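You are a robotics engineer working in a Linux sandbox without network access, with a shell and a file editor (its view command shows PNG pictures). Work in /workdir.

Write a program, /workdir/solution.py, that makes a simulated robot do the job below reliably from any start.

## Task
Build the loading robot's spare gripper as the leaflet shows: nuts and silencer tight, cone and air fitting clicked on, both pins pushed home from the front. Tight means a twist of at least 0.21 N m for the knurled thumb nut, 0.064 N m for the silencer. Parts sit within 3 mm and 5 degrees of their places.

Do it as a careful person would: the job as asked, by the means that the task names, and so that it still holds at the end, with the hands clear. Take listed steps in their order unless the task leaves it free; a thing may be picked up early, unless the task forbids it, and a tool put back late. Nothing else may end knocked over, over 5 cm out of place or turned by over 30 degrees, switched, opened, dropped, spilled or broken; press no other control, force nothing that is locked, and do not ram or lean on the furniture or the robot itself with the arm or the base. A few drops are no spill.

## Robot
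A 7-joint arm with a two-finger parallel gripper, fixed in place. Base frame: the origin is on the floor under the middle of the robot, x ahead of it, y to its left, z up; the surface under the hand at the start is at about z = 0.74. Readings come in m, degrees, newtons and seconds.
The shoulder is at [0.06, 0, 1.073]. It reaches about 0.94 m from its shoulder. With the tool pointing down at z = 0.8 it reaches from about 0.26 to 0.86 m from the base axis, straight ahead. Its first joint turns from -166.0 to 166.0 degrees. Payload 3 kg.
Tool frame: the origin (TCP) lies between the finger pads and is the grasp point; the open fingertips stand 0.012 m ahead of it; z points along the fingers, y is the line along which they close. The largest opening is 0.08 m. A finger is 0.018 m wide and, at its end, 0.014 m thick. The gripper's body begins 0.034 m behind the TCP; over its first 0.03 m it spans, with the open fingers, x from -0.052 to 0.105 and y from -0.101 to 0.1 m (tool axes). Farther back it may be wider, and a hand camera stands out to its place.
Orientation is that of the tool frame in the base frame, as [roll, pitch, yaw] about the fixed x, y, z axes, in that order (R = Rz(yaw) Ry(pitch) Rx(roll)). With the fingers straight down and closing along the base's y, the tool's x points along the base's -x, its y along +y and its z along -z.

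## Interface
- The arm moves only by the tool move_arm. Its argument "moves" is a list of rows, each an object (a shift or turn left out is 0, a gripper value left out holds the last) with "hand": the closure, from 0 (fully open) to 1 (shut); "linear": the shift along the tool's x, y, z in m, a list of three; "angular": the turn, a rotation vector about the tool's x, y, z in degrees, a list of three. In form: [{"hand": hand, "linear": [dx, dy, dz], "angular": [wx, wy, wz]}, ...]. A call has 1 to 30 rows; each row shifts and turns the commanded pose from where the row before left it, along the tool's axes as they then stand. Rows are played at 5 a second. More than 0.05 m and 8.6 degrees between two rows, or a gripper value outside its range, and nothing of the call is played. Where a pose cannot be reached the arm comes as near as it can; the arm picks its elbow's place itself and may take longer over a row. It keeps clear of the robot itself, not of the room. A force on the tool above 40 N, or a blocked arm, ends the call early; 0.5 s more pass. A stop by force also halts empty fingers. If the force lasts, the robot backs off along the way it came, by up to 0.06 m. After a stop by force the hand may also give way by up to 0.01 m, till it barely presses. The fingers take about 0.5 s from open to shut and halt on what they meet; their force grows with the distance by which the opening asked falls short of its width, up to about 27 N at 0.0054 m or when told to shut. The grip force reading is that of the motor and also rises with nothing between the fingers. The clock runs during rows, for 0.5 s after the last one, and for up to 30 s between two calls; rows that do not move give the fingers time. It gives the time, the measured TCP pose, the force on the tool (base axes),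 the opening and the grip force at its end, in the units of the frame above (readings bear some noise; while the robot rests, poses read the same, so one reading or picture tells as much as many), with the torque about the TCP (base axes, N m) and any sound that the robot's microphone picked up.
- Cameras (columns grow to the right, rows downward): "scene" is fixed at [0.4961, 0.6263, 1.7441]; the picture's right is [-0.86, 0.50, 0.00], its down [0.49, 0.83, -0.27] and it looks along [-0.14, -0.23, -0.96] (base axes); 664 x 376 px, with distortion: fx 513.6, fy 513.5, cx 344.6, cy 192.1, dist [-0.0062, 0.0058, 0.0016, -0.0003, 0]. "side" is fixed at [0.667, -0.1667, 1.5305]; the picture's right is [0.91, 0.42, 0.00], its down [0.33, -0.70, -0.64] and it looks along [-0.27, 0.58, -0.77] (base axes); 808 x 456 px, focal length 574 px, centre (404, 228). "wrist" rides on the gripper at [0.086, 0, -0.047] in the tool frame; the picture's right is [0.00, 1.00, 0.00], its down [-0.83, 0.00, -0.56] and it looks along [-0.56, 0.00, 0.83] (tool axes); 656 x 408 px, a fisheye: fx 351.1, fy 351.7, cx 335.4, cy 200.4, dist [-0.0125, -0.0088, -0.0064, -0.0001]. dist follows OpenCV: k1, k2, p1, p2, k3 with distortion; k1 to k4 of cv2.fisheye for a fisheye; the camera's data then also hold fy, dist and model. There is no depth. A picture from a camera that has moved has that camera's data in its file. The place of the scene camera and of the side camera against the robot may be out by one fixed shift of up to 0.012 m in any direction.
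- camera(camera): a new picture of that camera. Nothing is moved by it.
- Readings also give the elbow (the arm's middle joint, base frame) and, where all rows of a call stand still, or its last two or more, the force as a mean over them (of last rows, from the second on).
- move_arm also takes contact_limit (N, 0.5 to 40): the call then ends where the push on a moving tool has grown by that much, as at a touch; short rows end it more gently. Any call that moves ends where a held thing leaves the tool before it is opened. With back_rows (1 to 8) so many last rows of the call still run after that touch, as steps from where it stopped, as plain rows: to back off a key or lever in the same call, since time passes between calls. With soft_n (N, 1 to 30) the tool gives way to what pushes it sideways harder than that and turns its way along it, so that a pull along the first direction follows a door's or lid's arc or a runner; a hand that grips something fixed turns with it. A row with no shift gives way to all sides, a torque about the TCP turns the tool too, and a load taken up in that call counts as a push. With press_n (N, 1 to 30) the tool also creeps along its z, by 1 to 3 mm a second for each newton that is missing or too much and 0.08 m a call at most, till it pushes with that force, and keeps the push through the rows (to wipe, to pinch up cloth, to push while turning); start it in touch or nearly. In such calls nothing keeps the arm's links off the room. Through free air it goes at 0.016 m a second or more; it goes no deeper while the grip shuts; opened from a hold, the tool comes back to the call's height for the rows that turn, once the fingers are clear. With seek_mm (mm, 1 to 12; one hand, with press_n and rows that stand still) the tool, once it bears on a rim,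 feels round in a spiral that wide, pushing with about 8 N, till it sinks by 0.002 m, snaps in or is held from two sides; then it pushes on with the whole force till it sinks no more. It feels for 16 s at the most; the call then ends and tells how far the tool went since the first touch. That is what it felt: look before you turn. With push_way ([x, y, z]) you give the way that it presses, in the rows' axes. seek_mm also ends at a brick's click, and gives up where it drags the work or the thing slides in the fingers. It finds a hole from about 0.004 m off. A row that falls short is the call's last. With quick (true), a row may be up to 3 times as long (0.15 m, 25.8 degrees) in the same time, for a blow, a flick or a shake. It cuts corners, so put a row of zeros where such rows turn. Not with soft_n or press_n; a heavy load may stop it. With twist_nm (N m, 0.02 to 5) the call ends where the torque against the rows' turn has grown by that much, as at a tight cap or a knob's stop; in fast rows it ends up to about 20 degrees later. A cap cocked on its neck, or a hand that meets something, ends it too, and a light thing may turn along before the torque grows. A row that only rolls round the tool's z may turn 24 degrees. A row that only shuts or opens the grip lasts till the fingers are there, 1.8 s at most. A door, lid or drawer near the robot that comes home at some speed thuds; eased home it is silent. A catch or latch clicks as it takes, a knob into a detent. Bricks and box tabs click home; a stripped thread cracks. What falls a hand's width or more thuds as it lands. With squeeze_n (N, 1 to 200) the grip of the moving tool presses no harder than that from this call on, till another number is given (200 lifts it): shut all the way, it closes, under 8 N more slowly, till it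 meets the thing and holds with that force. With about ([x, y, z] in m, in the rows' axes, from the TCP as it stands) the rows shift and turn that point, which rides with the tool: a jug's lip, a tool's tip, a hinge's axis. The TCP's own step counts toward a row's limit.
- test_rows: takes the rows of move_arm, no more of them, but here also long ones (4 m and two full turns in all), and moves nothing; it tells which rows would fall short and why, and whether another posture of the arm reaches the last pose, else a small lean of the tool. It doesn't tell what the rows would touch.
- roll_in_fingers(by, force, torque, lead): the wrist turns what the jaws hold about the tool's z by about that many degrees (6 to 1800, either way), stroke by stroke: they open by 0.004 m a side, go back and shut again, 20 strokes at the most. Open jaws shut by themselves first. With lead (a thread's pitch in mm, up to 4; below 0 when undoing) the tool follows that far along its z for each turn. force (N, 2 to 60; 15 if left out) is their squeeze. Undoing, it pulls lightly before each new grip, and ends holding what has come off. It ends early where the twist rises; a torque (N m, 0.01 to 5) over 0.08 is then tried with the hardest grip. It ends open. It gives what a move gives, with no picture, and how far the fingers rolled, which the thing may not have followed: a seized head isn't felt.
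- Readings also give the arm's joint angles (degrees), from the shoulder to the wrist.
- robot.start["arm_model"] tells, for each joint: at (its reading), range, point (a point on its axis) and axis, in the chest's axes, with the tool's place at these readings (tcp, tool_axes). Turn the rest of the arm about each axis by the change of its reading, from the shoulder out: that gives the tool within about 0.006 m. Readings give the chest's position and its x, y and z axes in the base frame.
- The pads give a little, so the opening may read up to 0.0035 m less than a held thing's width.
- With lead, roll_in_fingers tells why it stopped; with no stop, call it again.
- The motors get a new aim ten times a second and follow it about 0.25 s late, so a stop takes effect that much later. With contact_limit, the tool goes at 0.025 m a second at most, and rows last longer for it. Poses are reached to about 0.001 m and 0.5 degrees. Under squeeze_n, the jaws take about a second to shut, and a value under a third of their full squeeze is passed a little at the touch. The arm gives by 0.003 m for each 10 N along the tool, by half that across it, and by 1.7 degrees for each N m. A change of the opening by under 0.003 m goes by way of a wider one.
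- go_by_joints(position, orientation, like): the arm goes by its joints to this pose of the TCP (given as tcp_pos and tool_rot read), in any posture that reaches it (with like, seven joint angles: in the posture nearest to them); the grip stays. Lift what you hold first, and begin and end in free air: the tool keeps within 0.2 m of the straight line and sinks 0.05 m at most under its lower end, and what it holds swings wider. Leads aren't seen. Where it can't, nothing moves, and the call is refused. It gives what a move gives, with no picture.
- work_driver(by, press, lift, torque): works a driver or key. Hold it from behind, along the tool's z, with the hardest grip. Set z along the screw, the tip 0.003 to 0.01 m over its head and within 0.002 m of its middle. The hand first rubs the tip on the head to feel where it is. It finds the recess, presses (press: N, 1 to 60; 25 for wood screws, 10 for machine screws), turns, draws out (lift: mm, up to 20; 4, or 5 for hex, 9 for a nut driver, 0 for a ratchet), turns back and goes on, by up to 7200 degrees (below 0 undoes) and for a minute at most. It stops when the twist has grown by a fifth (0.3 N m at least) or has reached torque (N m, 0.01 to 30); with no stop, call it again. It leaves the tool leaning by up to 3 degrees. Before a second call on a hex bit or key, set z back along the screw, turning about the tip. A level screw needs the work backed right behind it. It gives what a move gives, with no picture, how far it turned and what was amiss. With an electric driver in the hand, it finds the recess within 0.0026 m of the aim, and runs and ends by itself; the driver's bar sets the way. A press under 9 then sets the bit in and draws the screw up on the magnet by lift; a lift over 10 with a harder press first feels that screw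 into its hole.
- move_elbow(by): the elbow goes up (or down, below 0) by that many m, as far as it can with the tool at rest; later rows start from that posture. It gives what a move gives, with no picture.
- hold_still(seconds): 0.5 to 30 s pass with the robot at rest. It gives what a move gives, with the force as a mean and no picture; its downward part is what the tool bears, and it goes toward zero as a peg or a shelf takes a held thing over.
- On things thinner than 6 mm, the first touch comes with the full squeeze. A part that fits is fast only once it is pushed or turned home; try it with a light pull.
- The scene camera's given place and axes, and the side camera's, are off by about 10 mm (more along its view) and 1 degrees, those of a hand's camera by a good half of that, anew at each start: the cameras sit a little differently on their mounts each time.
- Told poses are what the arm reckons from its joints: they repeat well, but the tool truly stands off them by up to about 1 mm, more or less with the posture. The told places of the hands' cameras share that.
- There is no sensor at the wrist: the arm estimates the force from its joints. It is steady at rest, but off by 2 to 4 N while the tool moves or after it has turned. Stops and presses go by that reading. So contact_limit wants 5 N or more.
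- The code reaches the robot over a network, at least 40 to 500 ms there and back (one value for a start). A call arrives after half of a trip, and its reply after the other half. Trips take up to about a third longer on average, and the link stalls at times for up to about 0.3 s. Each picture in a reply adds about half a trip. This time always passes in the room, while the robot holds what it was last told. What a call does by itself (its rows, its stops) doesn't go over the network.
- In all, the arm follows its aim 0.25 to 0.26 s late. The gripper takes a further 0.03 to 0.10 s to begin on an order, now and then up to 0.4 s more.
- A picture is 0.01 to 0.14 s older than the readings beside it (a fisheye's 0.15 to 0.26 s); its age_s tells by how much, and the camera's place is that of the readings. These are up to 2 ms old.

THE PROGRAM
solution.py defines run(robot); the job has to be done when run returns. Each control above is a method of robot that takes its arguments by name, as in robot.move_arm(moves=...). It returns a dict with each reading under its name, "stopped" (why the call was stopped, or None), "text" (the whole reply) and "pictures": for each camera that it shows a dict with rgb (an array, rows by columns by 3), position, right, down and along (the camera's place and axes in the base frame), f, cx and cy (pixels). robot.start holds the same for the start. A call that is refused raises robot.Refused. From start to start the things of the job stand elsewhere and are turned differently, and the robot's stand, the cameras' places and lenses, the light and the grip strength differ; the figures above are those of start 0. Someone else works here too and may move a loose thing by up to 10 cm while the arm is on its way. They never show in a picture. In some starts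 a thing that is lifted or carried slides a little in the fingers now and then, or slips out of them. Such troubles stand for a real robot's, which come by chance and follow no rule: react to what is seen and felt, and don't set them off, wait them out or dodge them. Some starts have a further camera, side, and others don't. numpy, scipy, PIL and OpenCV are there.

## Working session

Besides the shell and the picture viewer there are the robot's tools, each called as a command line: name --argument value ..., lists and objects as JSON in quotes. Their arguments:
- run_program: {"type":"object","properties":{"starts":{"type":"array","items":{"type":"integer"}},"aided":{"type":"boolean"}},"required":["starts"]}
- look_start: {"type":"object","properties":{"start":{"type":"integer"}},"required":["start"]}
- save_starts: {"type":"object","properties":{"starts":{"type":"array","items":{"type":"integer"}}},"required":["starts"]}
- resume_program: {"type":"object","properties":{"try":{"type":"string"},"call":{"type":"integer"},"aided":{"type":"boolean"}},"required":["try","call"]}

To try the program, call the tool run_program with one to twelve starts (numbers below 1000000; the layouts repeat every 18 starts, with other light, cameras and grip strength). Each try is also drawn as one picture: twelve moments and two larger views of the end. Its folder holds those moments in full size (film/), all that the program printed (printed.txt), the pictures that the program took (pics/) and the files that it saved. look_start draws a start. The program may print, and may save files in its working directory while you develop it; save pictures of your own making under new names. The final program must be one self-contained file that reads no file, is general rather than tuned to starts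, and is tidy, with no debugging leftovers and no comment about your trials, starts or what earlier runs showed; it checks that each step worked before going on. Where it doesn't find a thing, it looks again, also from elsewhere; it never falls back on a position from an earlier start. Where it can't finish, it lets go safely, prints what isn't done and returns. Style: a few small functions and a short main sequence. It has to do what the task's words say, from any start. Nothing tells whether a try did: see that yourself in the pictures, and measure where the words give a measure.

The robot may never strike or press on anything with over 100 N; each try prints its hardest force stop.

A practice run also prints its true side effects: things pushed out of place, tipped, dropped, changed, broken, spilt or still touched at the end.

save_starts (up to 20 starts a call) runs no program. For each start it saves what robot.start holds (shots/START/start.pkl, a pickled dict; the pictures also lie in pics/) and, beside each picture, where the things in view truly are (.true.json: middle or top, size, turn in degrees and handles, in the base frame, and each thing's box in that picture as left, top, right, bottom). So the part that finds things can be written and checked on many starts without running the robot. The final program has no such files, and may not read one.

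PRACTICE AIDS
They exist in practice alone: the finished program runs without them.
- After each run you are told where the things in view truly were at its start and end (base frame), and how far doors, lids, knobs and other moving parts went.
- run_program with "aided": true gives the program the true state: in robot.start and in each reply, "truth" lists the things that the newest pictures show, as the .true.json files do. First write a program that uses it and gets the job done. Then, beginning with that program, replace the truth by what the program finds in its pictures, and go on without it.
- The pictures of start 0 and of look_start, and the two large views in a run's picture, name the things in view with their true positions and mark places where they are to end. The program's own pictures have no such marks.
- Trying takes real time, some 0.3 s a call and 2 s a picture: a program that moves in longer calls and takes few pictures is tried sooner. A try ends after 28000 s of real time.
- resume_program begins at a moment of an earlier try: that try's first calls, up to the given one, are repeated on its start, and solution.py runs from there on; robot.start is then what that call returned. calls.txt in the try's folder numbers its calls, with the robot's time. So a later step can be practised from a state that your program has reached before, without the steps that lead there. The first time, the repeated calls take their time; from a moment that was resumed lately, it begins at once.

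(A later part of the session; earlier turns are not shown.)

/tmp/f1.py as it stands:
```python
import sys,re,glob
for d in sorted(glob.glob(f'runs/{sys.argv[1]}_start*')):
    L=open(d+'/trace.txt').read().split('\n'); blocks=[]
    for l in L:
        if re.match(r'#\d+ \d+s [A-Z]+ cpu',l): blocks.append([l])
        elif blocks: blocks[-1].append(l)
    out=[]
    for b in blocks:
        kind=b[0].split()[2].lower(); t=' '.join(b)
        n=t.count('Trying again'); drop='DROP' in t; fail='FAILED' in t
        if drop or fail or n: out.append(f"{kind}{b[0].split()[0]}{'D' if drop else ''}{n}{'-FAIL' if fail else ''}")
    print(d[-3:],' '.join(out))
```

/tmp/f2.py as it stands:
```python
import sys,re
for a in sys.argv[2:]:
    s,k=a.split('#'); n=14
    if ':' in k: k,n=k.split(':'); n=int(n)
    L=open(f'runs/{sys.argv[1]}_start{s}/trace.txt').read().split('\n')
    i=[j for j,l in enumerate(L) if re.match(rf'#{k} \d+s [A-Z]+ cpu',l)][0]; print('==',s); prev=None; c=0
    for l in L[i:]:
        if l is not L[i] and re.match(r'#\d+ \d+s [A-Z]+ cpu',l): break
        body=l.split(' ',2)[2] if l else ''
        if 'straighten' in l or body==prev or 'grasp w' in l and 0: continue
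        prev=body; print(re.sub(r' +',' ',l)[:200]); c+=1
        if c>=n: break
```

run_program --starts '[212,213,214,216,219,220,222,223,225,226,228,229]' --aided true

```text
start 212: the program ran to its end; ended at 741 s after 427 calls; force stops 0; side effects: none; picture: runs/018_start212/film.png
truly, at the start (base frame, m): seal collar middle [0.373, -0.009, 0.744], turned -171.0 degrees; cylinder barrel middle [0.562, -0.052, 0.769], turned -101.0 degrees; piston middle [0.503, -0.325, 0.796], turned -19.0 degrees; return spring middle [0.567, -0.154, 0.756], turned 21.0 degrees; gripper head middle [0.325, -0.195, 0.758], turned 165.0 degrees; rod bush middle [0.43, -0.362, 0.759], turned 41.0 degrees; gripper jaw middle [0.09, -0.5, 0.782], turned 59.0 degrees; lock pin middle [0.042, -0.374, 0.748], turned -68.0 degrees; jaw pad middle [0.355, -0.504, 0.757], turned -133.0 degrees; gripper jaw middle [0.403, -0.399, 0.782], turned -103.0 degrees; lock pin middle [0.015, -0.466, 0.756], turned -135.0 degrees; jaw pad middle [0.29, -0.581, 0.757], turned 32.0 degrees; drive cone middle [0.493, -0.253, 0.754], turned 154.0 degrees; knurled thumb nut middle [0.473, -0.163, 0.75], turned -140.0 degrees; knurled thumb nut middle [0.469, -0.055, 0.75], turned 164.0 degrees; air fitting middle [0.12, -0.643, 0.765], turned -135.0 degrees
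truly, at the end (base frame, m): seal collar middle [0.279, -0.378, 0.776], turned -175.0 degrees; cylinder barrel middle [0.279, -0.379, 0.809], turned -123.0 degrees; piston middle [0.323, -0.368, 0.828], turned -38.0 degrees; return spring middle [0.567, -0.154, 0.756], turned 21.0 degrees; gripper head middle [0.325, -0.195, 0.758], turned 165.0 degrees; rod bush middle [0.43, -0.362, 0.759], turned 41.0 degrees; gripper jaw middle [0.09, -0.5, 0.782], turned 59.0 degrees; lock pin middle [0.042, -0.374, 0.748], turned -68.0 degrees; jaw pad middle [0.355, -0.504, 0.757], turned -133.0 degrees; gripper jaw middle [0.403, -0.399, 0.782], turned -103.0 degrees; lock pin middle [0.015, -0.466, 0.756], turned -135.0 degrees; jaw pad middle [0.29, -0.581, 0.757], turned 32.0 degrees; drive cone middle [0.493, -0.253, 0.754], turned 154.0 degrees; knurled thumb nut middle [0.473, -0.163, 0.75], turned -140.0 degrees; knurled thumb nut middle [0.469, -0.055, 0.75], turned 164.0 degrees; air fitting middle [0.284, -0.298, 0.781], turned -57.0 degrees
Trying again: the piston slipped out of the fingers.
Stopped: gave up.
Not fitted: piston, spring, head, nut, nut, bush, cone, jaw, jaw, pin, pin, pad, pad.

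start 213: the program ran to its end; ended at 1749 s after 928 calls; force stops 0; side effects: none; picture: runs/018_start213/film.png
truly, at the start (base frame, m): seal collar middle [0.013, 0.541, 0.744], turned 179.0 degrees; cylinder barrel middle [0.241, 0.599, 0.769], turned -98.0 degrees; piston middle [0.183, 0.527, 0.796], turned -41.0 degrees; return spring middle [0.13, 0.482, 0.756], turned 53.0 degrees; gripper head middle [0.26, 0.291, 0.758], turned 114.0 degrees; rod bush middle [0.176, 0.432, 0.759], turned -29.0 degrees; gripper jaw middle [0.444, 0.547, 0.782], turned -36.0 degrees; lock pin middle [0.398, 0.205, 0.751], turned -120.0 degrees; jaw pad middle [0.617, 0.393, 0.757], turned 5.0 degrees; gripper jaw middle [0.541, 0.451, 0.782], turned -37.0 degrees; lock pin middle [0.466, 0.156, 0.756], turned -45.0 degrees; jaw pad middle [0.769, 0.323, 0.757], turned 5.0 degrees; drive cone middle [0.142, 0.56, 0.754], turned -58.0 degrees; knurled thumb nut middle [0.11, 0.527, 0.75], turned -45.0 degrees; knurled thumb nut middle [0.073, 0.603, 0.75], turned 123.0 degrees; air fitting middle [0.623, 0.287, 0.762], turned -51.0 degrees
truly, at the end (base frame, m): seal collar middle [0.379, 0.421, 0.776], turned 142.0 degrees; cylinder barrel middle [0.379, 0.421, 0.809], turned 167.0 degrees; piston middle [0.262, 0.477, 0.769], turned -147.0 degrees; return spring middle [0.13, 0.482, 0.756], turned 53.0 degrees; gripper head middle [0.259, 0.29, 0.758], turned 115.0 degrees; rod bush middle [0.176, 0.432, 0.759], turned -29.0 degrees; gripper jaw middle [0.444, 0.547, 0.782], turned -36.0 degrees; lock pin middle [0.398, 0.205, 0.751], turned -120.0 degrees; jaw pad middle [0.617, 0.393, 0.757], turned 5.0 degrees; gripper jaw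 middle [0.541, 0.451, 0.782], turned -37.0 degrees; lock pin middle [0.466, 0.156, 0.756], turned -45.0 degrees; jaw pad middle [0.769, 0.323, 0.757], turned 5.0 degrees; drive cone middle [0.142, 0.56, 0.754], turned -58.0 degrees; knurled thumb nut middle [0.11, 0.527, 0.75], turned -45.0 degrees; knurled thumb nut middle [0.073, 0.603, 0.75], turned 123.0 degrees; air fitting middle [0.298, 0.425, 0.781], turned 16.0 degrees
Trying again: the silencer slipped out of the fingers.
Trying again: the barrel slipped out of the fingers.
Trying again: the barrel cannot be turned upright.
Trying again: the barrel cannot be turned upright.
Trying again: the barrel cannot be turned upright.
Trying again: the piston slipped out of the fingers.
Trying again: the fingers did not close on the piston.
Stopped: gave up.
Not fitted: piston, spring, head, nut, nut, bush, cone, jaw, jaw, pin, pin, pad, pad.

start 214: the program ran to its end; ended at 1936 s after 1123 calls; force stops 0; side effects: none; picture: runs/018_start214/film.png
truly, at the start (base frame, m): seal collar middle [0.503, 0.356, 0.744], turned -173.0 degrees; cylinder barrel middle [0.804, 0.009, 0.769], turned -126.0 degrees; piston middle [0.762, 0.141, 0.796], turned 10.0 degrees; return spring middle [0.696, 0.368, 0.756], turned -29.0 degrees; gripper head middle [0.507, 0.003, 0.758], turned 109.0 degrees; rod bush middle [0.785, 0.232, 0.759], turned -178.0 degrees; gripper jaw middle [0.726, 0.081, 0.782], turned -27.0 degrees; lock pin middle [0.54, -0.26, 0.756], turned -90.0 degrees; jaw pad middle [0.81, -0.18, 0.757], turned -89.0 degrees; gripper jaw middle [0.633, -0.323, 0.782], turned 177.0 degrees; lock pin middle [0.54, -0.32, 0.756], turned -90.0 degrees; jaw pad middle [0.799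, -0.102, 0.757], turned 134.0 degrees; drive cone middle [0.689, 0.188, 0.754], turned -119.0 degrees; knurled thumb nut middle [0.638, 0.116, 0.75], turned -101.0 degrees; knurled thumb nut middle [0.534, 0.273, 0.75], turned -84.0 degrees; air fitting middle [0.74, -0.37, 0.765], turned -90.0 degrees
truly, at the end (base frame, m): seal collar middle [0.665, -0.07, 0.776], turned -173.0 degrees; cylinder barrel middle [0.665, -0.07, 0.809], turned -83.0 degrees; piston middle [0.665, -0.07, 0.844], turned -1.0 degrees; return spring middle [0.666, -0.068, 0.818], turned -99.0 degrees; gripper head middle [0.665, -0.069, 0.857], turned 90.0 degrees; rod bush middle [0.665, -0.07, 0.86], turned -135.0 degrees; gripper jaw middle [0.665, -0.101, 0.895], turned -90.0 degrees; lock pin middle [0.653, -0.1, 0.864], turned 90.0 degrees; jaw pad middle [0.666, -0.039, 0.925], turned -90.0 degrees; gripper jaw middle [0.665, -0.038, 0.895], turned -90.0 degrees; lock pin middle [0.653, -0.038, 0.864], turned -91.0 degrees; jaw pad middle [0.666, -0.101, 0.925], turned 90.0 degrees; drive cone middle [0.665, -0.07, 0.9], turned -153.0 degrees; knurled thumb nut middle [0.665, -0.15, 0.863], turned 173.0 degrees; knurled thumb nut middle [0.665, 0.01, 0.863], turned -19.0 degrees; air fitting middle [0.611, -0.01, 0.781], turned -42.0 degrees
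Trying again: the silencer slipped out of the fingers.
Trying again: the spring slipped out of the fingers.
Trying again: the nut slipped out of the fingers.
Trying again: the bush slipped out of the fingers.
Trying again: the pin slipped out of the fingers.
Trying again: the pad slipped out of the fingers.
The gripper is built.

start 216: the program ran to its end; ended at 4670 s after 2011 calls; force stops 0; side effects: none; picture: runs/018_start216/film.png
truly, at the start (base frame, m): seal collar middle [0.194, 0.629, 0.744], turned -111.0 degrees; cylinder barrel middle [0.244, 0.49, 0.769], turned 55.0 degrees; piston middle [0.196, 0.409, 0.796], turned 138.0 degrees; return spring middle [0.294, 0.675, 0.756], turned -70.0 degrees; gripper head middle [0.297, 0.286, 0.758], turned -42.0 degrees; rod bush middle [0.335, 0.54, 0.759], turned -78.0 degrees; gripper jaw middle [0.53, 0.47, 0.782], turned -171.0 degrees; lock pin middle [0.459, 0.163, 0.756], turned -45.0 degrees; jaw pad middle [0.462, 0.572, 0.757], turned -108.0 degrees; gripper jaw middle [0.665, 0.347, 0.745], turned -139.0 degrees; lock pin middle [0.502, 0.121, 0.756], turned -45.0 degrees; jaw pad middle [0.557, 0.229, 0.757], turned -160.0 degrees; drive cone middle [0.317, 0.615, 0.754], turned -50.0 degrees; knurled thumb nut middle [0.129, 0.432, 0.75], turned -36.0 degrees; knurled thumb nut middle [0.148, 0.546, 0.75], turned -10.0 degrees; air fitting middle [0.679, 0.226, 0.765], turned -45.0 degrees
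truly, at the end (base frame, m): seal collar middle [0.414, 0.385, 0.776], turned -76.0 degrees; cylinder barrel middle [0.413, 0.385, 0.809], turned -156.0 degrees; piston middle [0.413, 0.384, 0.844], turned 121.0 degrees; return spring middle [0.413, 0.385, 0.818], turned -120.0 degrees; gripper head middle [0.414, 0.385, 0.857], turned -45.0 degrees; rod bush middle [0.414, 0.385, 0.86], turned -1.0 degrees; gripper jaw middle [0.436, 0.364, 0.895], turned -45.0 degrees; lock pin middle [0.382, 0.397, 0.864], turned -47.0 degrees; jaw pad middle [0.436, 0.364, 0.925], turned 135.0 degrees; gripper jaw middle [0.392, 0.407, 0.895], turned -45.0 degrees; lock pin middle [0.426, 0.355, 0.864], turned 133.0 degrees; jaw pad middle [0.391, 0.407, 0.925], turned 135.0 degrees; drive cone middle [0.652, 0.475, 0.753], turned 30.0 degrees; knurled thumb nut middle [0.357, 0.442, 0.863], turned 22.0 degrees; knurled thumb nut middle [0.47, 0.329, 0.863], turned 52.0 degrees; air fitting middle [0.333, 0.39, 0.781], turned -55.0 degrees
Trying again: the barrel slipped out of the fingers.
Trying again: the nut slipped out of the fingers.
Trying again: the nut slipped out of the fingers.
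Trying again: the nut has swung too far in the fingers.
Trying again: the cone slipped out of the fingers.
Trying again: the fingers cannot get at the cone.
Trying again: the fingers cannot get at the cone.
Trying again: the fingers cannot get at the cone.
Trying again: the fingers cannot get at the cone.
Trying again: the fingers cannot get at the cone.
Trying again: the fingers cannot get at the cone.
Trying again: the fingers cannot get at the cone.
Trying again: the fingers cannot get at the cone.
Trying again: the fingers cannot get at the cone.
Trying again: the jaw slipped out of the fingers.
Trying again: the jaw slipped out of the fingers.
Trying again: the pin slipped out of the fingers.
Trying again: the pin slipped out of the fingers.
Trying again: the pad slipped out of the fingers.
Trying again: the pad slipped out of the fingers.
Trying again: the pad does not go into its place.
Trying again: the pad does not go into its place.
Trying again: the pad does not go into its place.
Trying again: the pad does not go into its place.
Trying again: the pad does not go into its place.
Trying again: the pad does not go into its place.
Trying again: the pad does not go into its place.
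Trying again: the pad does not go into its place.
The gripper is built.

start 219: the program ran to its end; ended at 2076 s after 1300 calls; force stops 0; side effects: none; picture: runs/018_start219/film.png
truly, at the start (base frame, m): seal collar middle [-0.007, 0.56, 0.744], turned -60.0 degrees; cylinder barrel middle [0.288, 0.585, 0.769], turned 31.0 degrees; piston middle [0.432, 0.477, 0.796], turned 124.0 degrees; return spring middle [0.371, 0.508, 0.756], turned -125.0 degrees; gripper head middle [0.318, 0.239, 0.758], turned -45.0 degrees; rod bush middle [0.168, 0.441, 0.759], turned 31.0 degrees; gripper jaw middle [0.476, 0.206, 0.782], turned 53.0 degrees; lock pin middle [0.424, 0.128, 0.756], turned -45.0 degrees; jaw pad middle [0.742, 0.339, 0.757], turned -69.0 degrees; gripper jaw middle [0.572, 0.126, 0.782], turned 17.0 degrees; lock pin middle [0.466, 0.085, 0.756], turned -45.0 degrees; jaw pad middle [0.573, 0.346, 0.757], turned 59.0 degrees; drive cone middle [0.135, 0.494, 0.754], turned -19.0 degrees; knurled thumb nut middle [0.094, 0.433, 0.75], turned -34.0 degrees; knurled thumb nut middle [0.048, 0.511, 0.75], turned -92.0 degrees; air fitting middle [0.646, 0.21, 0.762], turned -137.0 degrees
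truly, at the end (base frame, m): seal collar middle [0.379, 0.351, 0.776], turned -89.0 degrees; cylinder barrel middle [0.378, 0.35, 0.809], turned 41.0 degrees; piston middle [0.378, 0.351, 0.844], turned 124.0 degrees; return spring middle [0.378, 0.351, 0.818], turned -159.0 degrees; gripper head middle [0.378, 0.351, 0.857], turned -45.0 degrees; rod bush middle [0.378, 0.351, 0.86], turned 60.0 degrees; gripper jaw middle [0.356, 0.373, 0.895], turned -45.0 degrees; lock pin middle [0.348, 0.364, 0.864], turned -47.0 degrees; jaw pad middle [0.4, 0.329, 0.925], turned -45.0 degrees; gripper jaw middle [0.4, 0.329, 0.895], turned -45.0 degrees; lock pin middle [0.154, 0.181, 0.054], turned -67.0 degrees; jaw pad middle [0.356, 0.373, 0.925], turned 135.0 degrees; drive cone middle [0.378, 0.351, 0.9], turned -60.0 degrees; knurled thumb nut middle [0.435, 0.293, 0.863], turned 53.0 degrees; knurled thumb nut middle [0.322, 0.407, 0.863], turned -36.0 degrees; air fitting middle [0.298, 0.354, 0.781], turned -67.0 degrees
Trying again: the fitting slipped out of the fingers.
Trying again: the head slipped out of the fingers.
Trying again: the nut slipped out of the fingers.
Trying again: the cone slipped out of the fingers.
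Trying again: the jaw slipped out of the fingers.
Trying again: the jaw slipped out of the fingers.
Trying again: the pin slipped out of the fingers.
Trying again: the pad slipped out of the fingers.
Trying again: the pad slipped out of the fingers.
The gripper is built.

start 220: the program ran to its end; ended at 1283 s after 586 calls; force stops 0; side effects: none; picture: runs/018_start220/film.png
truly, at the start (base frame, m): seal collar middle [0.475, 0.552, 0.744], turned -165.0 degrees; cylinder barrel middle [0.565, 0.341, 0.769], turned -88.0 degrees; piston middle [0.473, 0.238, 0.796], turned -55.0 degrees; return spring middle [0.57, 0.281, 0.756], turned 43.0 degrees; gripper head middle [0.727, 0.097, 0.758], turned 98.0 degrees; rod bush middle [0.694, 0.248, 0.759], turned 143.0 degrees; gripper jaw middle [0.782, -0.197, 0.782], turned 40.0 degrees; lock pin middle [0.49, -0.059, 0.756], turned -90.0 degrees; jaw pad middle [0.505, -0.252, 0.757], turned 172.0 degrees; gripper jaw middle [0.661, -0.134, 0.786], turned -72.0 degrees; lock pin middle [0.492, -0.111, 0.756], turned -123.0 degrees; jaw pad middle [0.521, -0.178, 0.757], turned 136.0 degrees; drive cone middle [0.617, 0.453, 0.754], turned -91.0 degrees; knurled thumb nut middle [0.485, 0.411, 0.75], turned -103.0 degrees; knurled thumb nut middle [0.567, 0.509, 0.75], turned -96.0 degrees; air fitting middle [0.69, -0.17, 0.765], turned -90.0 degrees
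truly, at the end (base frame, m): seal collar middle [0.615, 0.13, 0.776], turned 166.0 degrees; cylinder barrel middle [0.615, 0.129, 0.809], turned -120.0 degrees; piston middle [0.581, 0.158, 0.828], turned -73.0 degrees; return spring middle [0.57, 0.281, 0.756], turned 43.0 degrees; gripper head middle [0.727, 0.097, 0.758], turned 98.0 degrees; rod bush middle [0.694, 0.248, 0.759], turned 143.0 degrees; gripper jaw middle [0.782, -0.197, 0.782], turned 40.0 degrees; lock pin middle [0.49, -0.059, 0.756], turned -90.0 degrees; jaw pad middle [0.505, -0.252, 0.757], turned 172.0 degrees; gripper jaw middle [0.661, -0.134, 0.786], turned -72.0 degrees; lock pin middle [0.492, -0.111, 0.756], turned -123.0 degrees; jaw pad middle [0.521, -0.178, 0.757], turned 136.0 degrees; drive cone middle [0.617, 0.453, 0.754], turned -91.0 degrees; knurled thumb nut middle [0.485, 0.411, 0.75], turned -103.0 degrees; knurled thumb nut middle [0.567, 0.509, 0.75], turned -96.0 degrees; air fitting middle [0.561, 0.19, 0.781], turned 41.0 degrees
Trying again: the fitting slipped out of the fingers.
Trying again: the silencer slipped out of the fingers.
Trying again: the silencer slipped out of the fingers.
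Trying again: the piston slipped out of the fingers.
Stopped: gave up.
Not fitted: piston, spring, head, nut, nut, bush, cone, jaw, jaw, pin, pin, pad, pad.

start 222: the program ran to its end; ended at 4407 s after 2205 calls; force stops 0; side effects: none; picture: runs/018_start222/film.png
truly, at the start (base frame, m): seal collar middle [0.215, 0.584, 0.744], turned 132.0 degrees; cylinder barrel middle [0.53, 0.483, 0.769], turned -12.0 degrees; piston middle [0.418, 0.602, 0.796], turned -167.0 degrees; return spring middle [0.385, 0.33, 0.756], turned 170.0 degrees; gripper head middle [0.192, 0.458, 0.758], turned 124.0 degrees; rod bush middle [0.334, 0.697, 0.759], turned 87.0 degrees; gripper jaw middle [0.472, 0.523, 0.782], turned 62.0 degrees; lock pin middle [0.424, 0.269, 0.756], turned -45.0 degrees; jaw pad middle [0.513, 0.16, 0.757], turned 130.0 degrees; gripper jaw middle [0.506, 0.368, 0.782], turned 131.0 degrees; lock pin middle [0.466, 0.227, 0.756], turned -45.0 degrees; jaw pad middle [0.302, 0.364, 0.757], turned -68.0 degrees; drive cone middle [0.205, 0.8, 0.754], turned -7.0 degrees; knurled thumb nut middle [0.119, 0.635, 0.75], turned -62.0 degrees; knurled thumb nut middle [0.125, 0.761, 0.75], turned -5.0 degrees; air fitting middle [0.657, 0.3, 0.752], turned -167.0 degrees
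truly, at the end (base frame, m): seal collar middle [0.378, 0.492, 0.776], turned 39.0 degrees; cylinder barrel middle [0.379, 0.492, 0.809], turned -54.0 degrees; piston middle [0.379, 0.492, 0.844], turned -176.0 degrees; return spring middle [0.379, 0.492, 0.818], turned -140.0 degrees; gripper head middle [0.378, 0.492, 0.857], turned 135.0 degrees; rod bush middle [-0.09, 0.662, 0.753], turned -39.0 degrees; gripper jaw middle [0.4, 0.47, 0.895], turned 136.0 degrees; lock pin middle [0.391, 0.461, 0.864], turned -45.0 degrees; jaw pad middle [0.4, 0.471, 0.925], turned 136.0 degrees; gripper jaw middle [0.356, 0.514, 0.895], turned 135.0 degrees; lock pin middle [0.347, 0.505, 0.864], turned -47.0 degrees; jaw pad middle [0.356, 0.514, 0.925], turned -45.0 degrees; drive cone middle [0.379, 0.492, 0.9], turned -79.0 degrees; knurled thumb nut middle [0.322, 0.548, 0.863], turned 26.0 degrees; knurled thumb nut middle [0.435, 0.435, 0.863], turned 47.0 degrees; air fitting middle [0.298, 0.496, 0.781], turned -97.0 degrees
Trying again: the silencer slipped out of the fingers.
Trying again: the barrel slipped out of the fingers.
Trying again: the fingers cannot get at the barrel.
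Trying again: the spring slipped out of the fingers.
Trying again: the head slipped out of the fingers.
Trying again: the nut slipped out of the fingers.
Trying again: the bush slipped out of the fingers.
Trying again: the bush cannot be turned upright.
Trying again: the bush cannot be turned upright.
Trying again: the bush cannot be turned upright.
Trying again: the bush cannot be turned upright.
Trying again: the bush cannot be turned upright.
Trying again: the arm did not get to where it was sent.
Trying again: the bush slipped out of the fingers.
Trying again: the bush cannot be turned upright.
Trying again: the bush cannot be turned upright.
Trying again: the cone slipped out of the fingers.
Trying again: the jaw slipped out of the fingers.
Trying again: the pad slipped out of the fingers.
Trying again: the pad slipped out of the fingers.
The gripper is built.

start 223: the program ran to its end; ended at 2343 s after 1275 calls; force stops 3, the hardest at 40 N; side effects: none; picture: runs/018_start223/film.png
truly, at the start (base frame, m): seal collar middle [0.008, 0.755, 0.744], turned 168.0 degrees; cylinder barrel middle [0.115, 0.527, 0.769], turned -153.0 degrees; piston middle [-0.055, 0.677, 0.796], turned 79.0 degrees; return spring middle [0.379, 0.362, 0.756], turned 109.0 degrees; gripper head middle [0.219, 0.345, 0.758], turned -43.0 degrees; rod bush middle [0.256, 0.668, 0.759], turned -175.0 degrees; gripper jaw middle [0.533, 0.328, 0.786], turned 66.0 degrees; lock pin middle [0.353, 0.269, 0.756], turned -45.0 degrees; jaw pad middle [0.487, 0.255, 0.757], turned -63.0 degrees; gripper jaw middle [0.469, 0.52, 0.782], turned 83.0 degrees; lock pin middle [0.395, 0.227, 0.756], turned -45.0 degrees; jaw pad middle [0.368, 0.601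, 0.757], turned 23.0 degrees; drive cone middle [0.133, 0.765, 0.754], turned 151.0 degrees; knurled thumb nut middle [0.147, 0.664, 0.75], turned -26.0 degrees; knurled thumb nut middle [-0.028, 0.599, 0.75], turned -74.0 degrees; air fitting middle [0.6, 0.363, 0.748], turned -48.0 degrees
truly, at the end (base frame, m): seal collar middle [0.307, 0.491, 0.776], turned 76.0 degrees; cylinder barrel middle [0.308, 0.491, 0.809], turned -157.0 degrees; piston middle [0.309, 0.491, 0.844], turned 45.0 degrees; return spring middle [0.308, 0.492, 0.818], turned 52.0 degrees; gripper head middle [0.308, 0.492, 0.857], turned -45.0 degrees; rod bush middle [0.309, 0.491, 0.86], turned -178.0 degrees; gripper jaw middle [0.33, 0.47, 0.895], turned 135.0 degrees; lock pin middle [0.277, 0.505, 0.864], turned -44.0 degrees; jaw pad middle [0.33, 0.47, 0.925], turned 135.0 degrees; gripper jaw middle [0.286, 0.514, 0.895], turned 135.0 degrees; lock pin middle [0.321, 0.461, 0.864], turned -45.0 degrees; jaw pad middle [0.287, 0.514, 0.925], turned 135.0 degrees; drive cone middle [0.309, 0.491, 0.9], turned 162.0 degrees; knurled thumb nut middle [0.364, 0.435, 0.863], turned 41.0 degrees; knurled thumb nut middle [0.251, 0.548, 0.863], turned -44.0 degrees; air fitting middle [0.227, 0.496, 0.781], turned -57.0 degrees
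Trying again: the silencer slipped out of the fingers.
Trying again: the collar slipped out of the fingers.
Trying again: the arm did not get to where it was sent.
Trying again: the collar slipped out of the fingers.
Trying again: the nut slipped out of the fingers.
Trying again: the bush slipped out of the fingers.
Trying again: the cone slipped out of the fingers.
Trying again: the jaw slipped out of the fingers.
Trying again: the pin slipped out of the fingers.
Trying again: the pad slipped out of the fingers.
Trying again: the pad slipped out of the fingers.
Trying again: the pad does not go into its place.
The gripper is built.

start 225: the program ran to its end; ended at 1218 s after 575 calls; force stops 0; side effects: none; picture: runs/018_start225/film.png
truly, at the start (base frame, m): seal collar middle [0.148, 0.703, 0.744], turned -72.0 degrees; cylinder barrel middle [0.126, 0.432, 0.769], turned 13.0 degrees; piston middle [0.418, 0.571, 0.796], turned -21.0 degrees; return spring middle [0.354, 0.603, 0.756], turned -147.0 degrees; gripper head middle [0.292, 0.289, 0.758], turned -38.0 degrees; rod bush middle [0.27, 0.544, 0.759], turned 157.0 degrees; gripper jaw middle [0.713, 0.353, 0.782], turned -170.0 degrees; lock pin middle [0.424, 0.199, 0.756], turned -45.0 degrees; jaw pad middle [0.235, 0.507, 0.757], turned -111.0 degrees; gripper jaw middle [0.394, 0.125, 0.782], turned 25.0 degrees; lock pin middle [0.466, 0.156, 0.756], turned -45.0 degrees; jaw pad middle [0.617, 0.135, 0.757], turned 5.0 degrees; drive cone middle [0.252, 0.608, 0.754], turned -24.0 degrees; knurled thumb nut middle [0.045, 0.473, 0.75], turned -39.0 degrees; knurled thumb nut middle [0.179, 0.543, 0.75], turned -57.0 degrees; air fitting middle [0.666,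 0.297, 0.748], turned 135.0 degrees
truly, at the end (base frame, m): seal collar middle [0.378, 0.421, 0.776], turned -79.0 degrees; cylinder barrel middle [0.378, 0.421, 0.809], turned -18.0 degrees; piston middle [0.123, 0.373, 0.753], turned -147.0 degrees; return spring middle [0.354, 0.603, 0.756], turned -147.0 degrees; gripper head middle [0.292, 0.289, 0.758], turned -38.0 degrees; rod bush middle [0.27, 0.544, 0.759], turned 157.0 degrees; gripper jaw middle [0.713, 0.353, 0.782], turned -170.0 degrees; lock pin middle [0.424, 0.199, 0.756], turned -45.0 degrees; jaw pad middle [0.235, 0.507, 0.757], turned -111.0 degrees; gripper jaw middle [0.394, 0.125, 0.782], turned 25.0 degrees; lock pin middle [0.466, 0.156, 0.756], turned -45.0 degrees; jaw pad middle [0.617, 0.135, 0.757], turned 5.0 degrees; drive cone middle [0.252, 0.608, 0.754], turned -24.0 degrees; knurled thumb nut middle [0.045, 0.473, 0.75], turned -39.0 degrees; knurled thumb nut middle [0.179, 0.543, 0.75], turned -57.0 degrees; air fitting middle [0.298, 0.425, 0.781], turned 94.0 degrees
Trying again: the fitting slipped out of the fingers.
Trying again: the fitting slipped out of the fingers.
Trying again: the barrel slipped out of the fingers.
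Trying again: the piston slipped out of the fingers.
Stopped: gave up.
Not fitted: piston, spring, head, nut, nut, bush, cone, jaw, jaw, pin, pin, pad, pad.

start 226: the program ran to its end; ended at 914 s after 498 calls; force stops 0; side effects: none; picture: runs/018_start226/film.png
truly, at the start (base frame, m): seal collar middle [0.456, 0.503, 0.744], turned 119.0 degrees; cylinder barrel middle [0.618, 0.229, 0.769], turned 95.0 degrees; piston middle [0.345, 0.474, 0.796], turned -24.0 degrees; return spring middle [0.317, 0.181, 0.756], turned 30.0 degrees; gripper head middle [0.38, 0.138, 0.758], turned -85.0 degrees; rod bush middle [0.588, 0.334, 0.759], turned 2.0 degrees; gripper jaw middle [0.514, -0.183, 0.782], turned -138.0 degrees; lock pin middle [0.39, -0.059, 0.756], turned -90.0 degrees; jaw pad middle [0.662, -0.022, 0.757], turned -125.0 degrees; gripper jaw middle [0.643, 0.056, 0.782], turned 132.0 degrees; lock pin middle [0.39, -0.119, 0.756], turned -90.0 degrees; jaw pad middle [0.613, 0.163, 0.757], turned -40.0 degrees; drive cone middle [0.447, 0.397, 0.754], turned 82.0 degrees; knurled thumb nut middle [0.372, 0.299, 0.75], turned -129.0 degrees; knurled thumb nut middle [0.394, 0.387, 0.75], turned -76.0 degrees; air fitting middle [0.57, -0.161, 0.762], turned 93.0 degrees
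truly, at the end (base frame, m): seal collar middle [0.52, 0.208, 0.776], turned -80.0 degrees; cylinder barrel middle [0.618, 0.229, 0.769], turned 95.0 degrees; piston middle [0.345, 0.474, 0.796], turned -24.0 degrees; return spring middle [0.317, 0.181, 0.756], turned 30.0 degrees; gripper head middle [0.38, 0.138, 0.758], turned -85.0 degrees; rod bush middle [0.588, 0.334, 0.759], turned 2.0 degrees; gripper jaw middle [0.514, -0.183, 0.782], turned -138.0 degrees; lock pin middle [0.39, -0.059, 0.756], turned -90.0 degrees; jaw pad middle [0.662, -0.022, 0.757], turned -125.0 degrees; gripper jaw middle [0.643, 0.056, 0.782], turned 132.0 degrees; lock pin middle [0.39, -0.119, 0.756], turned -90.0 degrees; jaw pad middle [0.613, 0.163, 0.757], turned -40.0 degrees; drive cone middle [0.447, 0.397, 0.754], turned 82.0 degrees; knurled thumb nut middle [0.372, 0.299, 0.75], turned -129.0 degrees; knurled thumb nut middle [0.394, 0.387, 0.75], turned -76.0 degrees; air fitting middle [0.461, 0.19, 0.781], turned 83.0 degrees
Trying again: the fitting slipped out of the fingers.
Trying again: the silencer slipped out of the fingers.
Trying again: the collar slipped out of the fingers.
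Stopped: gave up.
Not fitted: collar, barrel, piston, spring, head, nut, nut, bush, cone, jaw, jaw, pin, pin, pad, pad.

start 228: the program ran to its end; ended at 794 s after 408 calls; force stops 0; side effects: none; picture: runs/018_start228/film.png
truly, at the start (base frame, m): seal collar middle [0.108, 0.525, 0.744], turned 27.0 degrees; cylinder barrel middle [0.233, 0.616, 0.769], turned 160.0 degrees; piston middle [0.195, 0.807, 0.796], turned 125.0 degrees; return spring middle [0.201, 0.538, 0.756], turned 156.0 degrees; gripper head middle [0.221, 0.385, 0.758], turned -36.0 degrees; rod bush middle [0.275, 0.564, 0.759], turned -178.0 degrees; gripper jaw middle [0.636, 0.394, 0.782], turned 143.0 degrees; lock pin middle [0.374, 0.195, 0.756], turned 140.0 degrees; jaw pad middle [0.311, 0.272, 0.757], turned 67.0 degrees; gripper jaw middle [0.459, 0.451, 0.756], turned 44.0 degrees; lock pin middle [0.431, 0.191, 0.756], turned -45.0 degrees; jaw pad middle [0.49, 0.28, 0.757], turned 1.0 degrees; drive cone middle [0.139, 0.711, 0.754], turned 60.0 degrees; knurled thumb nut middle [0.143, 0.58, 0.75], turned -43.0 degrees; knurled thumb nut middle [0.032, 0.558, 0.75], turned -12.0 degrees; air fitting middle [0.608, 0.297, 0.765], turned -45.0 degrees
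truly, at the end (base frame, m): seal collar middle [0.343, 0.456, 0.776], turned 88.0 degrees; cylinder barrel middle [0.344, 0.456, 0.809], turned 105.0 degrees; piston middle [0.353, 0.437, 0.875], turned 153.0 degrees; return spring middle [0.201, 0.538, 0.756], turned 156.0 degrees; gripper head middle [0.221, 0.385, 0.758], turned -36.0 degrees; rod bush middle [0.275, 0.564, 0.759], turned -178.0 degrees; gripper jaw middle [0.636, 0.394, 0.782], turned 143.0 degrees; lock pin middle [0.374, 0.195, 0.756], turned 140.0 degrees; jaw pad middle [0.311, 0.272, 0.757], turned 67.0 degrees; gripper jaw middle [0.479, 0.455, 0.745], turned -49.0 degrees; lock pin middle [0.431, 0.191, 0.756], turned -45.0 degrees; jaw pad middle [0.49, 0.28, 0.757], turned 1.0 degrees; drive cone middle [0.139, 0.711, 0.754], turned 60.0 degrees; knurled thumb nut middle [0.143, 0.58, 0.75], turned -43.0 degrees; knurled thumb nut middle [0.032, 0.558, 0.75], turned -12.0 degrees; air fitting middle [0.262, 0.46, 0.781], turned 118.0 degrees
Trying again: the barrel slipped out of the fingers.
Trying again: the piston slipped out of the fingers.
Stopped: gave up.
Not fitted: piston, spring, head, nut, nut, bush, cone, jaw, jaw, pin, pin, pad, pad.

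start 229: the program ran to its end; ended at 4823 s after 1770 calls; force stops 1, the hardest at 40 N; side effects: none; picture: runs/018_start229/film.png
truly, at the start (base frame, m): seal collar middle [0.408, 0.551, 0.744], turned 96.0 degrees; cylinder barrel middle [0.213, 0.503, 0.769], turned -69.0 degrees; piston middle [0.132, 0.74, 0.796], turned 136.0 degrees; return spring middle [0.08, 0.489, 0.756], turned -162.0 degrees; gripper head middle [0.286, 0.339, 0.758], turned -47.0 degrees; rod bush middle [0.146, 0.58, 0.759], turned 63.0 degrees; gripper jaw middle [0.383, 0.134, 0.782], turned -145.0 degrees; lock pin middle [0.424, 0.198, 0.756], turned -45.0 degrees; jaw pad middle [0.692, 0.377, 0.757], turned -62.0 degrees; gripper jaw middle [0.52, 0.239, 0.782], turned 108.0 degrees; lock pin middle [0.466, 0.156, 0.756], turned -45.0 degrees; jaw pad middle [0.62, 0.178, 0.757], turned 57.0 degrees; drive cone middle [0.161, 0.655, 0.754], turned -43.0 degrees; knurled thumb nut middle [0.154, 0.434, 0.75], turned -50.0 degrees; knurled thumb nut middle [0.05, 0.59, 0.75], turned -60.0 degrees; air fitting middle [0.643, 0.262, 0.765], turned -45.0 degrees
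truly, at the end (base frame, m): seal collar middle [0.378, 0.421, 0.776], turned 102.0 degrees; cylinder barrel middle [0.378, 0.421, 0.809], turned -94.0 degrees; piston middle [0.378, 0.421, 0.844], turned 104.0 degrees; return spring middle [0.378, 0.422, 0.818], turned 145.0 degrees; gripper head middle [0.379, 0.42, 0.857], turned -45.0 degrees; rod bush middle [0.379, 0.421, 0.86], turned 85.0 degrees; gripper jaw middle [0.357, 0.442, 0.895], turned -45.0 degrees; lock pin middle [0.348, 0.432, 0.864], turned -46.0 degrees; jaw pad middle [0.226, 0.574, 0.748], turned 88.0 degrees; gripper jaw middle [0.401, 0.399, 0.895], turned 135.0 degrees; lock pin middle [0.392, 0.39, 0.864], turned -45.0 degrees; jaw pad middle [0.358, 0.442, 0.925], turned 135.0 degrees; drive cone middle [0.378, 0.421, 0.9], turned -76.0 degrees; knurled thumb nut middle [0.322, 0.477, 0.863], turned -10.0 degrees; knurled thumb nut middle [0.435, 0.364, 0.863], turned 173.0 degrees; air fitting middle [0.298, 0.425, 0.781], turned 11.0 degrees
Trying again: the piston slipped out of the fingers.
Trying again: the nut slipped out of the fingers.
Trying again: the cone slipped out of the fingers.
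Trying again: the jaw slipped out of the fingers.
Trying again: the jaw slipped out of the fingers.
Trying again: the pad slipped out of the fingers.
Trying again: the pad slipped out of the fingers.
Trying again: the pad does not go into its place.
Trying again: the pad does not go into its place.
Trying again: the pad does not go into its place.
Trying again: the pad does not go into its place.
Trying again: the pad does not go into its place.
Trying again: the pad does not go into its place.
Trying again: the pad does not go into its place.
Trying again: the pad does not go into its place.
Trying again: the pad does not go into its place.
The gripper is built.
```

```bash
cd /workdir; cp -r src bak/src_018; python3 /tmp/f1.py 018; ls runs/018_start212
```

```text
212 piston#259D1-FAIL
213 silencer#57D1 barrel#237D4 piston#717D2-FAIL
214 silencer#52D1 spring#288D1 nut#549D1 bush#756D1 pin#978D1 pad#1072D1
216 barrel#201D1 nut#359D1 nut#537D2 cone#781D10-FAIL jaw#8631 jaw#960D1 pin#1071D1 pin#1118D1 pad#1168D1 pad#1250D9-FAIL
219 fitting#32D1 head#297D1 nut#502D1 cone#788D1 jaw#836D1 jaw#900D1 pin#949D1 pin#10290-FAIL pad#1175D1 pad#1234D1
220 fitting#34D1 silencer#1552 piston#417D1-FAIL
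222 silencer#841 barrel#266D2 spring#372D1 head#455D1 nut#501D1 bush#836D10-FAIL cone#1881D1 jaw#19941 pad#2089D1 pad#2132D1
223 silencer#521 collar#183D3 nut#526D1 bush#725D1 cone#818D1 jaw#862D1 pin#967D1 pad#1037D1 pad#1115D2
225 fitting#302 barrel#288D1 piston#332D1-FAIL
226 fitting#34D1 silencer#123D1 collar#327D1-FAIL
228 barrel#197D1 piston#243D1-FAIL
229 piston#254D1 nut#338D1 cone#701D1 jaw#750D1 jaw#790D1 pad#930D1 pad#976D10-FAIL
calls.txt
film
film.png
log.txt
pics
printed.txt
solution.py
states.pkl
trace.txt
```

```bash
cd /workdir && python3 /tmp/f2.py 018 212#259:12 220#417:12 225#332:12 228#243:12 213#717:26 226#327:12 | cut -c1-170
```

```text
== 212
#259 382s PISTON cpu 42
#261 385s look True [0.74, 0.77] moved [-0.6 -0.2 -0. -0. 0. 2.8] err [ 0.3 -0.4 0.1] tilt 0
#262 385s plan holds piston[-195, 120, 24] 0.73 c0.9 lean 0/0 roll -26/-20 w11.8 at [ 0. -0. 99.]
#267 393s grasp w 11.7 off [0.5 0.3 0.4 0.1 0.2 0. ] F [ 0.9 -1.6 -0.2] g 35.3
#269 398s ! ['heard: thud']
#270 399s DROP row 10 of 13 [ 0. -1. 188.]
#271 400s >> Trying again: the piston slipped out of the fingers.
#273 402s inspect None [(1.7, 0.02), (36.5, 0.14), (14.7, 0.13)] err [ 38. -23.4 16.4] tilt 0
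#275 404s inspect -0.4 [(-0.4, 0.88), (2.4, 0.56), (8.8, 0.37)] err [-0.8 -0. 0.4] tilt 0
#283 415s stock 3 [] missing {'piston': 1} [('piston', [-38, 23, 56], 0)]
#303 448s stock 12 [] missing {'piston': 1} [('piston', [-38, 23, 56], 0)]
#319 474s strays 30 s ['piston[-38, 24, 56] 0.51', 'piston[-30, 45, -27]z-0.0 0.46', 'piston[0, 44, -20]z-0.1 0.35']
== 220
#417 875s PISTON cpu 344
#419 879s look True [0.83, 0.82] moved [ 0.1 0.2 -0.1 -0. -0. -0.1] err [-0.8 0.4 0. ] tilt 0
#420 879s plan holds piston[-108, -142, 24] 0.82 c0.9 lean 0/0 roll -19/-24 w11.8 at [-0. -0. 99.]
#426 889s grasp w 11.6 off [-0.1 0.3 0.3 -0.4 -0.1 0.1] F [-1.4 -0.6 0.5] g 35.1
#429 895s DROP row 8 of 11 [ -0. 0. 189.]
#430 896s >> Trying again: the piston slipped out of the fingers.
#432 899s inspect None [(0.3, 0.08), (38.3, 0.22), (37.9, 0.21)] err [27.4 34.1 16.3] tilt 0
#434 902s inspect 0.3 [(0.3, 0.54), (3.4, 0.31), (11.5, 0.24)] err [-1.6 0.1 0.3] tilt 0
#440 911s stock 3 [] missing {'piston': 1} [('piston', [-27, -34, 56], 0)]
#460 946s stock 12 [] missing {'piston': 1} [('piston', [-27, -34, 56], 0)]
#472 972s strays 41 s ['piston[-28, -34, 56] 0.64', 'piston[-28, -34, 56] 0.63', 'piston[-28, -34, 68]z-1.0 0.49']
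#472 972s stock 18 ['piston[320, 162, 24]z-1.0 0.53 err [347.7 196.3 -32. ] tilt 0'] missing {} []
== 225
#332 620s PISTON cpu 136
#334 623s look True [0.77, 0.78] moved [ 0.6 0. -0. -0. -0. -0.1] err [ 0.8 0.5 -0.3] tilt 0
#335 623s plan holds piston[-78, 135, 24] 0.78 c0.9 lean 0/0 roll -31/-20 w11.8 at [ 0. 0. 99.]
#342 634s grasp w 11.6 off [ 0.1 -0.1 0.3 -0.2 0.2 0.4] F [-0.8 -0.2 0.3] g 38.7
#345 640s DROP row 8 of 10 [ -0. -0. 189.]
#346 641s >> Trying again: the piston slipped out of the fingers.
#348 643s inspect None [(0.5, 0.05), (50.2, 0.15), (36.0, 0.12)] err [ 34. -128. 91.] tilt 97
#350 646s inspect 0.1 [(0.1, 0.93), (2.7, 0.51), (7.5, 0.39)] err [ 0.7 -0. 0. ] tilt 0
#356 654s stock 3 [] missing {'piston': 1} [('piston', [-34, 128, -19], 97)]
#378 692s stock 12 [] missing {'piston': 1} [('piston', [-34, 128, -19], 97)]
#392 719s strays 41 s ['piston[-32, 129, -17]z-0.1 0.44', 'piston[-32, 129, -17]z-0.1 0.42', 'piston[-32, 129, -17]z-0.1 0.41']
#392 719s stock 18 ['piston[-34, 128, -19]z-0.1 0.61 err [ 0.4 0. -0.6] tilt 97'] missing {} []
== 228
#243 407s PISTON cpu 46
#245 412s look True [0.8, 0.83] moved [ 0.2 0.4 -0. -0. -0. -6. ] err [ 0.4 0.4 -0.6] tilt 0
#246 412s plan holds piston[-353, 144, 24] 0.69 c8.3 lean 20/20 roll -67/-21 w11.8 at [-0. 0. 99.]
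#252 422s grasp w 11.7 off [ 0.2 0. 0.2 -0.1 0. -0.1] F [0.8 0.6 0.6] g 25.0
#255 430s DROP row 17 of 18 [ -0. -0. 189.]
#256 431s >> Trying again: the piston slipped out of the fingers.
#258 433s inspect None [(-0.3, 0.18), (51.3, 0.21), (44.4, 0.19)] err [-20.6 6.1 -31.3] tilt 26
#260 436s inspect 0.3 [(0.3, 0.8), (3.2, 0.44), (11.7, 0.41)] err [-0.8 -0.9 -0.3] tilt 180
#268 449s stock 3 [] missing {'piston': 1} [('piston', [21, -6, 104], 26)]
#286 480s stock 12 [] missing {'piston': 1} [('piston', [21, -6, 104], 26)]
#298 502s strays 36 s ['piston[21, -6, 104]z0.9 0.65', 'piston[27, -8, 116]z0.9 0.41', 'piston[24, -7, 111]z0.9 0.38']
#298 502s stock 18 [] missing {'piston': 1} [('piston', [21, -6, 104], 26)]
== 213
#717 1297s PISTON cpu 151
#719 1301s look True [0.8, 0.78] moved [-0.2 0.1 -0. 0. -0. 1.1] err [-0.3 0.2 0.1] tilt 0
#720 1301s plan holds piston[-213, -63, 24] 0.73 c0.9 lean 0/0 roll -18/-23 w11.8 at [-0. -0. 99.]
#726 1310s grasp w 11.6 off [-0. -0.2 0.5 0. 0.1 0.2] F [0.4 0. 0.7] g 29.2
#729 1316s DROP row 9 of 12 [ -0. 0. 189.]
#730 1317s >> Trying again: the piston slipped out of the fingers.
#732 1319s inspect None [(-0.0, 0.12), (28.3, 0.11), (50.5, 0.11)] err [127.8 48.9 75.4] tilt 117
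#734 1322s inspect 0.1 [(0.1, 0.93), (2.8, 0.52), (8.4, 0.36)] err [-1. -0.5 0.4] tilt 0
#740 1330s stock 3 [] missing {'piston': 1} [('piston', [-128, -49, -3], 117)]
#764 1372s stock 12 [] missing {'piston': 1} [('piston', [-128, -49, -3], 117)]
#778 1400s strays 41 s ['piston[-128, -50, -4]z-0.5 0.43', 'piston[-124, -49, -1]z-0.5 0.33', 'piston[-110, -28, -29]z-0.9 0.33']
#778 1400s stock 18 ['piston[-128, -50, -4]z-0.5 0.43 err [ 0.2 -0.7 -0.8] tilt 117'] missing {} []
#780 1436s look False [0.34, 0.22] moved [-1.8 -0.1 -0.7 0.3 0.2 0.2] err [ 0.3 -1.2 1. ] tilt 117
#780 1436s FORGET piston[-128, -50, -2]z-0.5 0.43 err [ 0.3 -1.2 1. ] tilt 117
#786 1444s stock 3 [] missing {'piston': 1} [('piston', [-128, -49, -3], 117)]
#808 1479s stock 12 [] missing {'piston': 1} [('piston', [-128, -49, -3], 117)]
#822 1506s strays 46 s ['piston[-128, -49, -3]z-0.5 0.52', 'piston[-128, -49, -3]z-0.5 0.49', 'piston[-109, 3, -27]z-0.4 0.31']
#822 1506s stock 18 ['piston[-128, -49, -3]z-0.5 0.52 err [-0.3 -0.2 -0.1] tilt 117'] missing {} []
#824 1541s look False [0.33, 0.35] moved [ 3.6 6.2 9.5 0.1 -1.1 0.6] err [-9.4 -7.2 0.6] tilt 117
#824 1541s FORGET piston[-137, -56, -2]z-0.5 0.52 err [-9.4 -7.2 0.6] tilt 117
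#830 1550s stock 3 [] missing {'piston': 1} [('piston', [-128, -49, -3], 117)]
#852 1585s stock 12 [] missing {'piston': 1} [('piston', [-128, -49, -3], 117)]
#866 1614s strays 43 s ['piston[-128, -49, -4]z-0.5 0.52', 'piston[-132, -50, -6]z-0.5 0.40', 'piston[-101, -30, -30]z-1.0 0.32']
#866 1614s stock 18 ['piston[-128, -49, -4]z-0.5 0.52 err [-0.4 0.1 -0.5] tilt 117'] missing {} []
#868 1649s look True [0.39, 0.39] moved [-0.5 -0.9 -0.8 -0.2 -0.9 -0.4] err [ 0.3 -1. 0.6] tilt 117
#868 1649s plan holds piston[-127, -50, -2]z-0.5 0.52 None
== 226
#327 558s COLLAR cpu 70
#331 566s look True [0.84, 0.83] moved [ 0.1 0.3 -0. -0. 0. -1. ] err [ 0.2 0.3 -1. ] tilt 0
#332 566s plan holds collar[-373, -58, -28] 0.84 c2.8 lean 0/0 roll -35/-15 w50.6 at [-0. -0. 15.]
#338 576s grasp w 49.2 off [ 0.1 0.1 0. -0.3 -0.2 0.3] F [ 1.6 -0.2 -2. ] g 35.4
#341 583s DROP row 14 of 18 [ -0. 0. 130.]
#342 584s >> Trying again: the collar slipped out of the fingers.
#344 587s inspect None [(1.0, 0.07), (2.3, 0.07), (16.0, 0.04)] err [78.3 -5.3 -0.6] tilt 0
#352 599s stock 3 [] missing {'collar': 1} [('collar', [-78, 5, 5], 0)]
#374 634s stock 12 [] missing {'collar': 1} [('collar', [-78, 5, 5], 0)]
#388 658s strays 26 s ['collar[-85, 5, -9]z-0.6 0.55', 'collar[-85, 5, -9]z-0.6 0.54', 'collar[-85, 5, -9]z0.6 0.53']
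#388 658s stock 18 [] missing {'collar': 1} [('collar', [-78, 5, 5], 0)]
#410 722s stock 9 [] missing {'collar': 1} [('collar', [-78, 5, 5], 0)]
```

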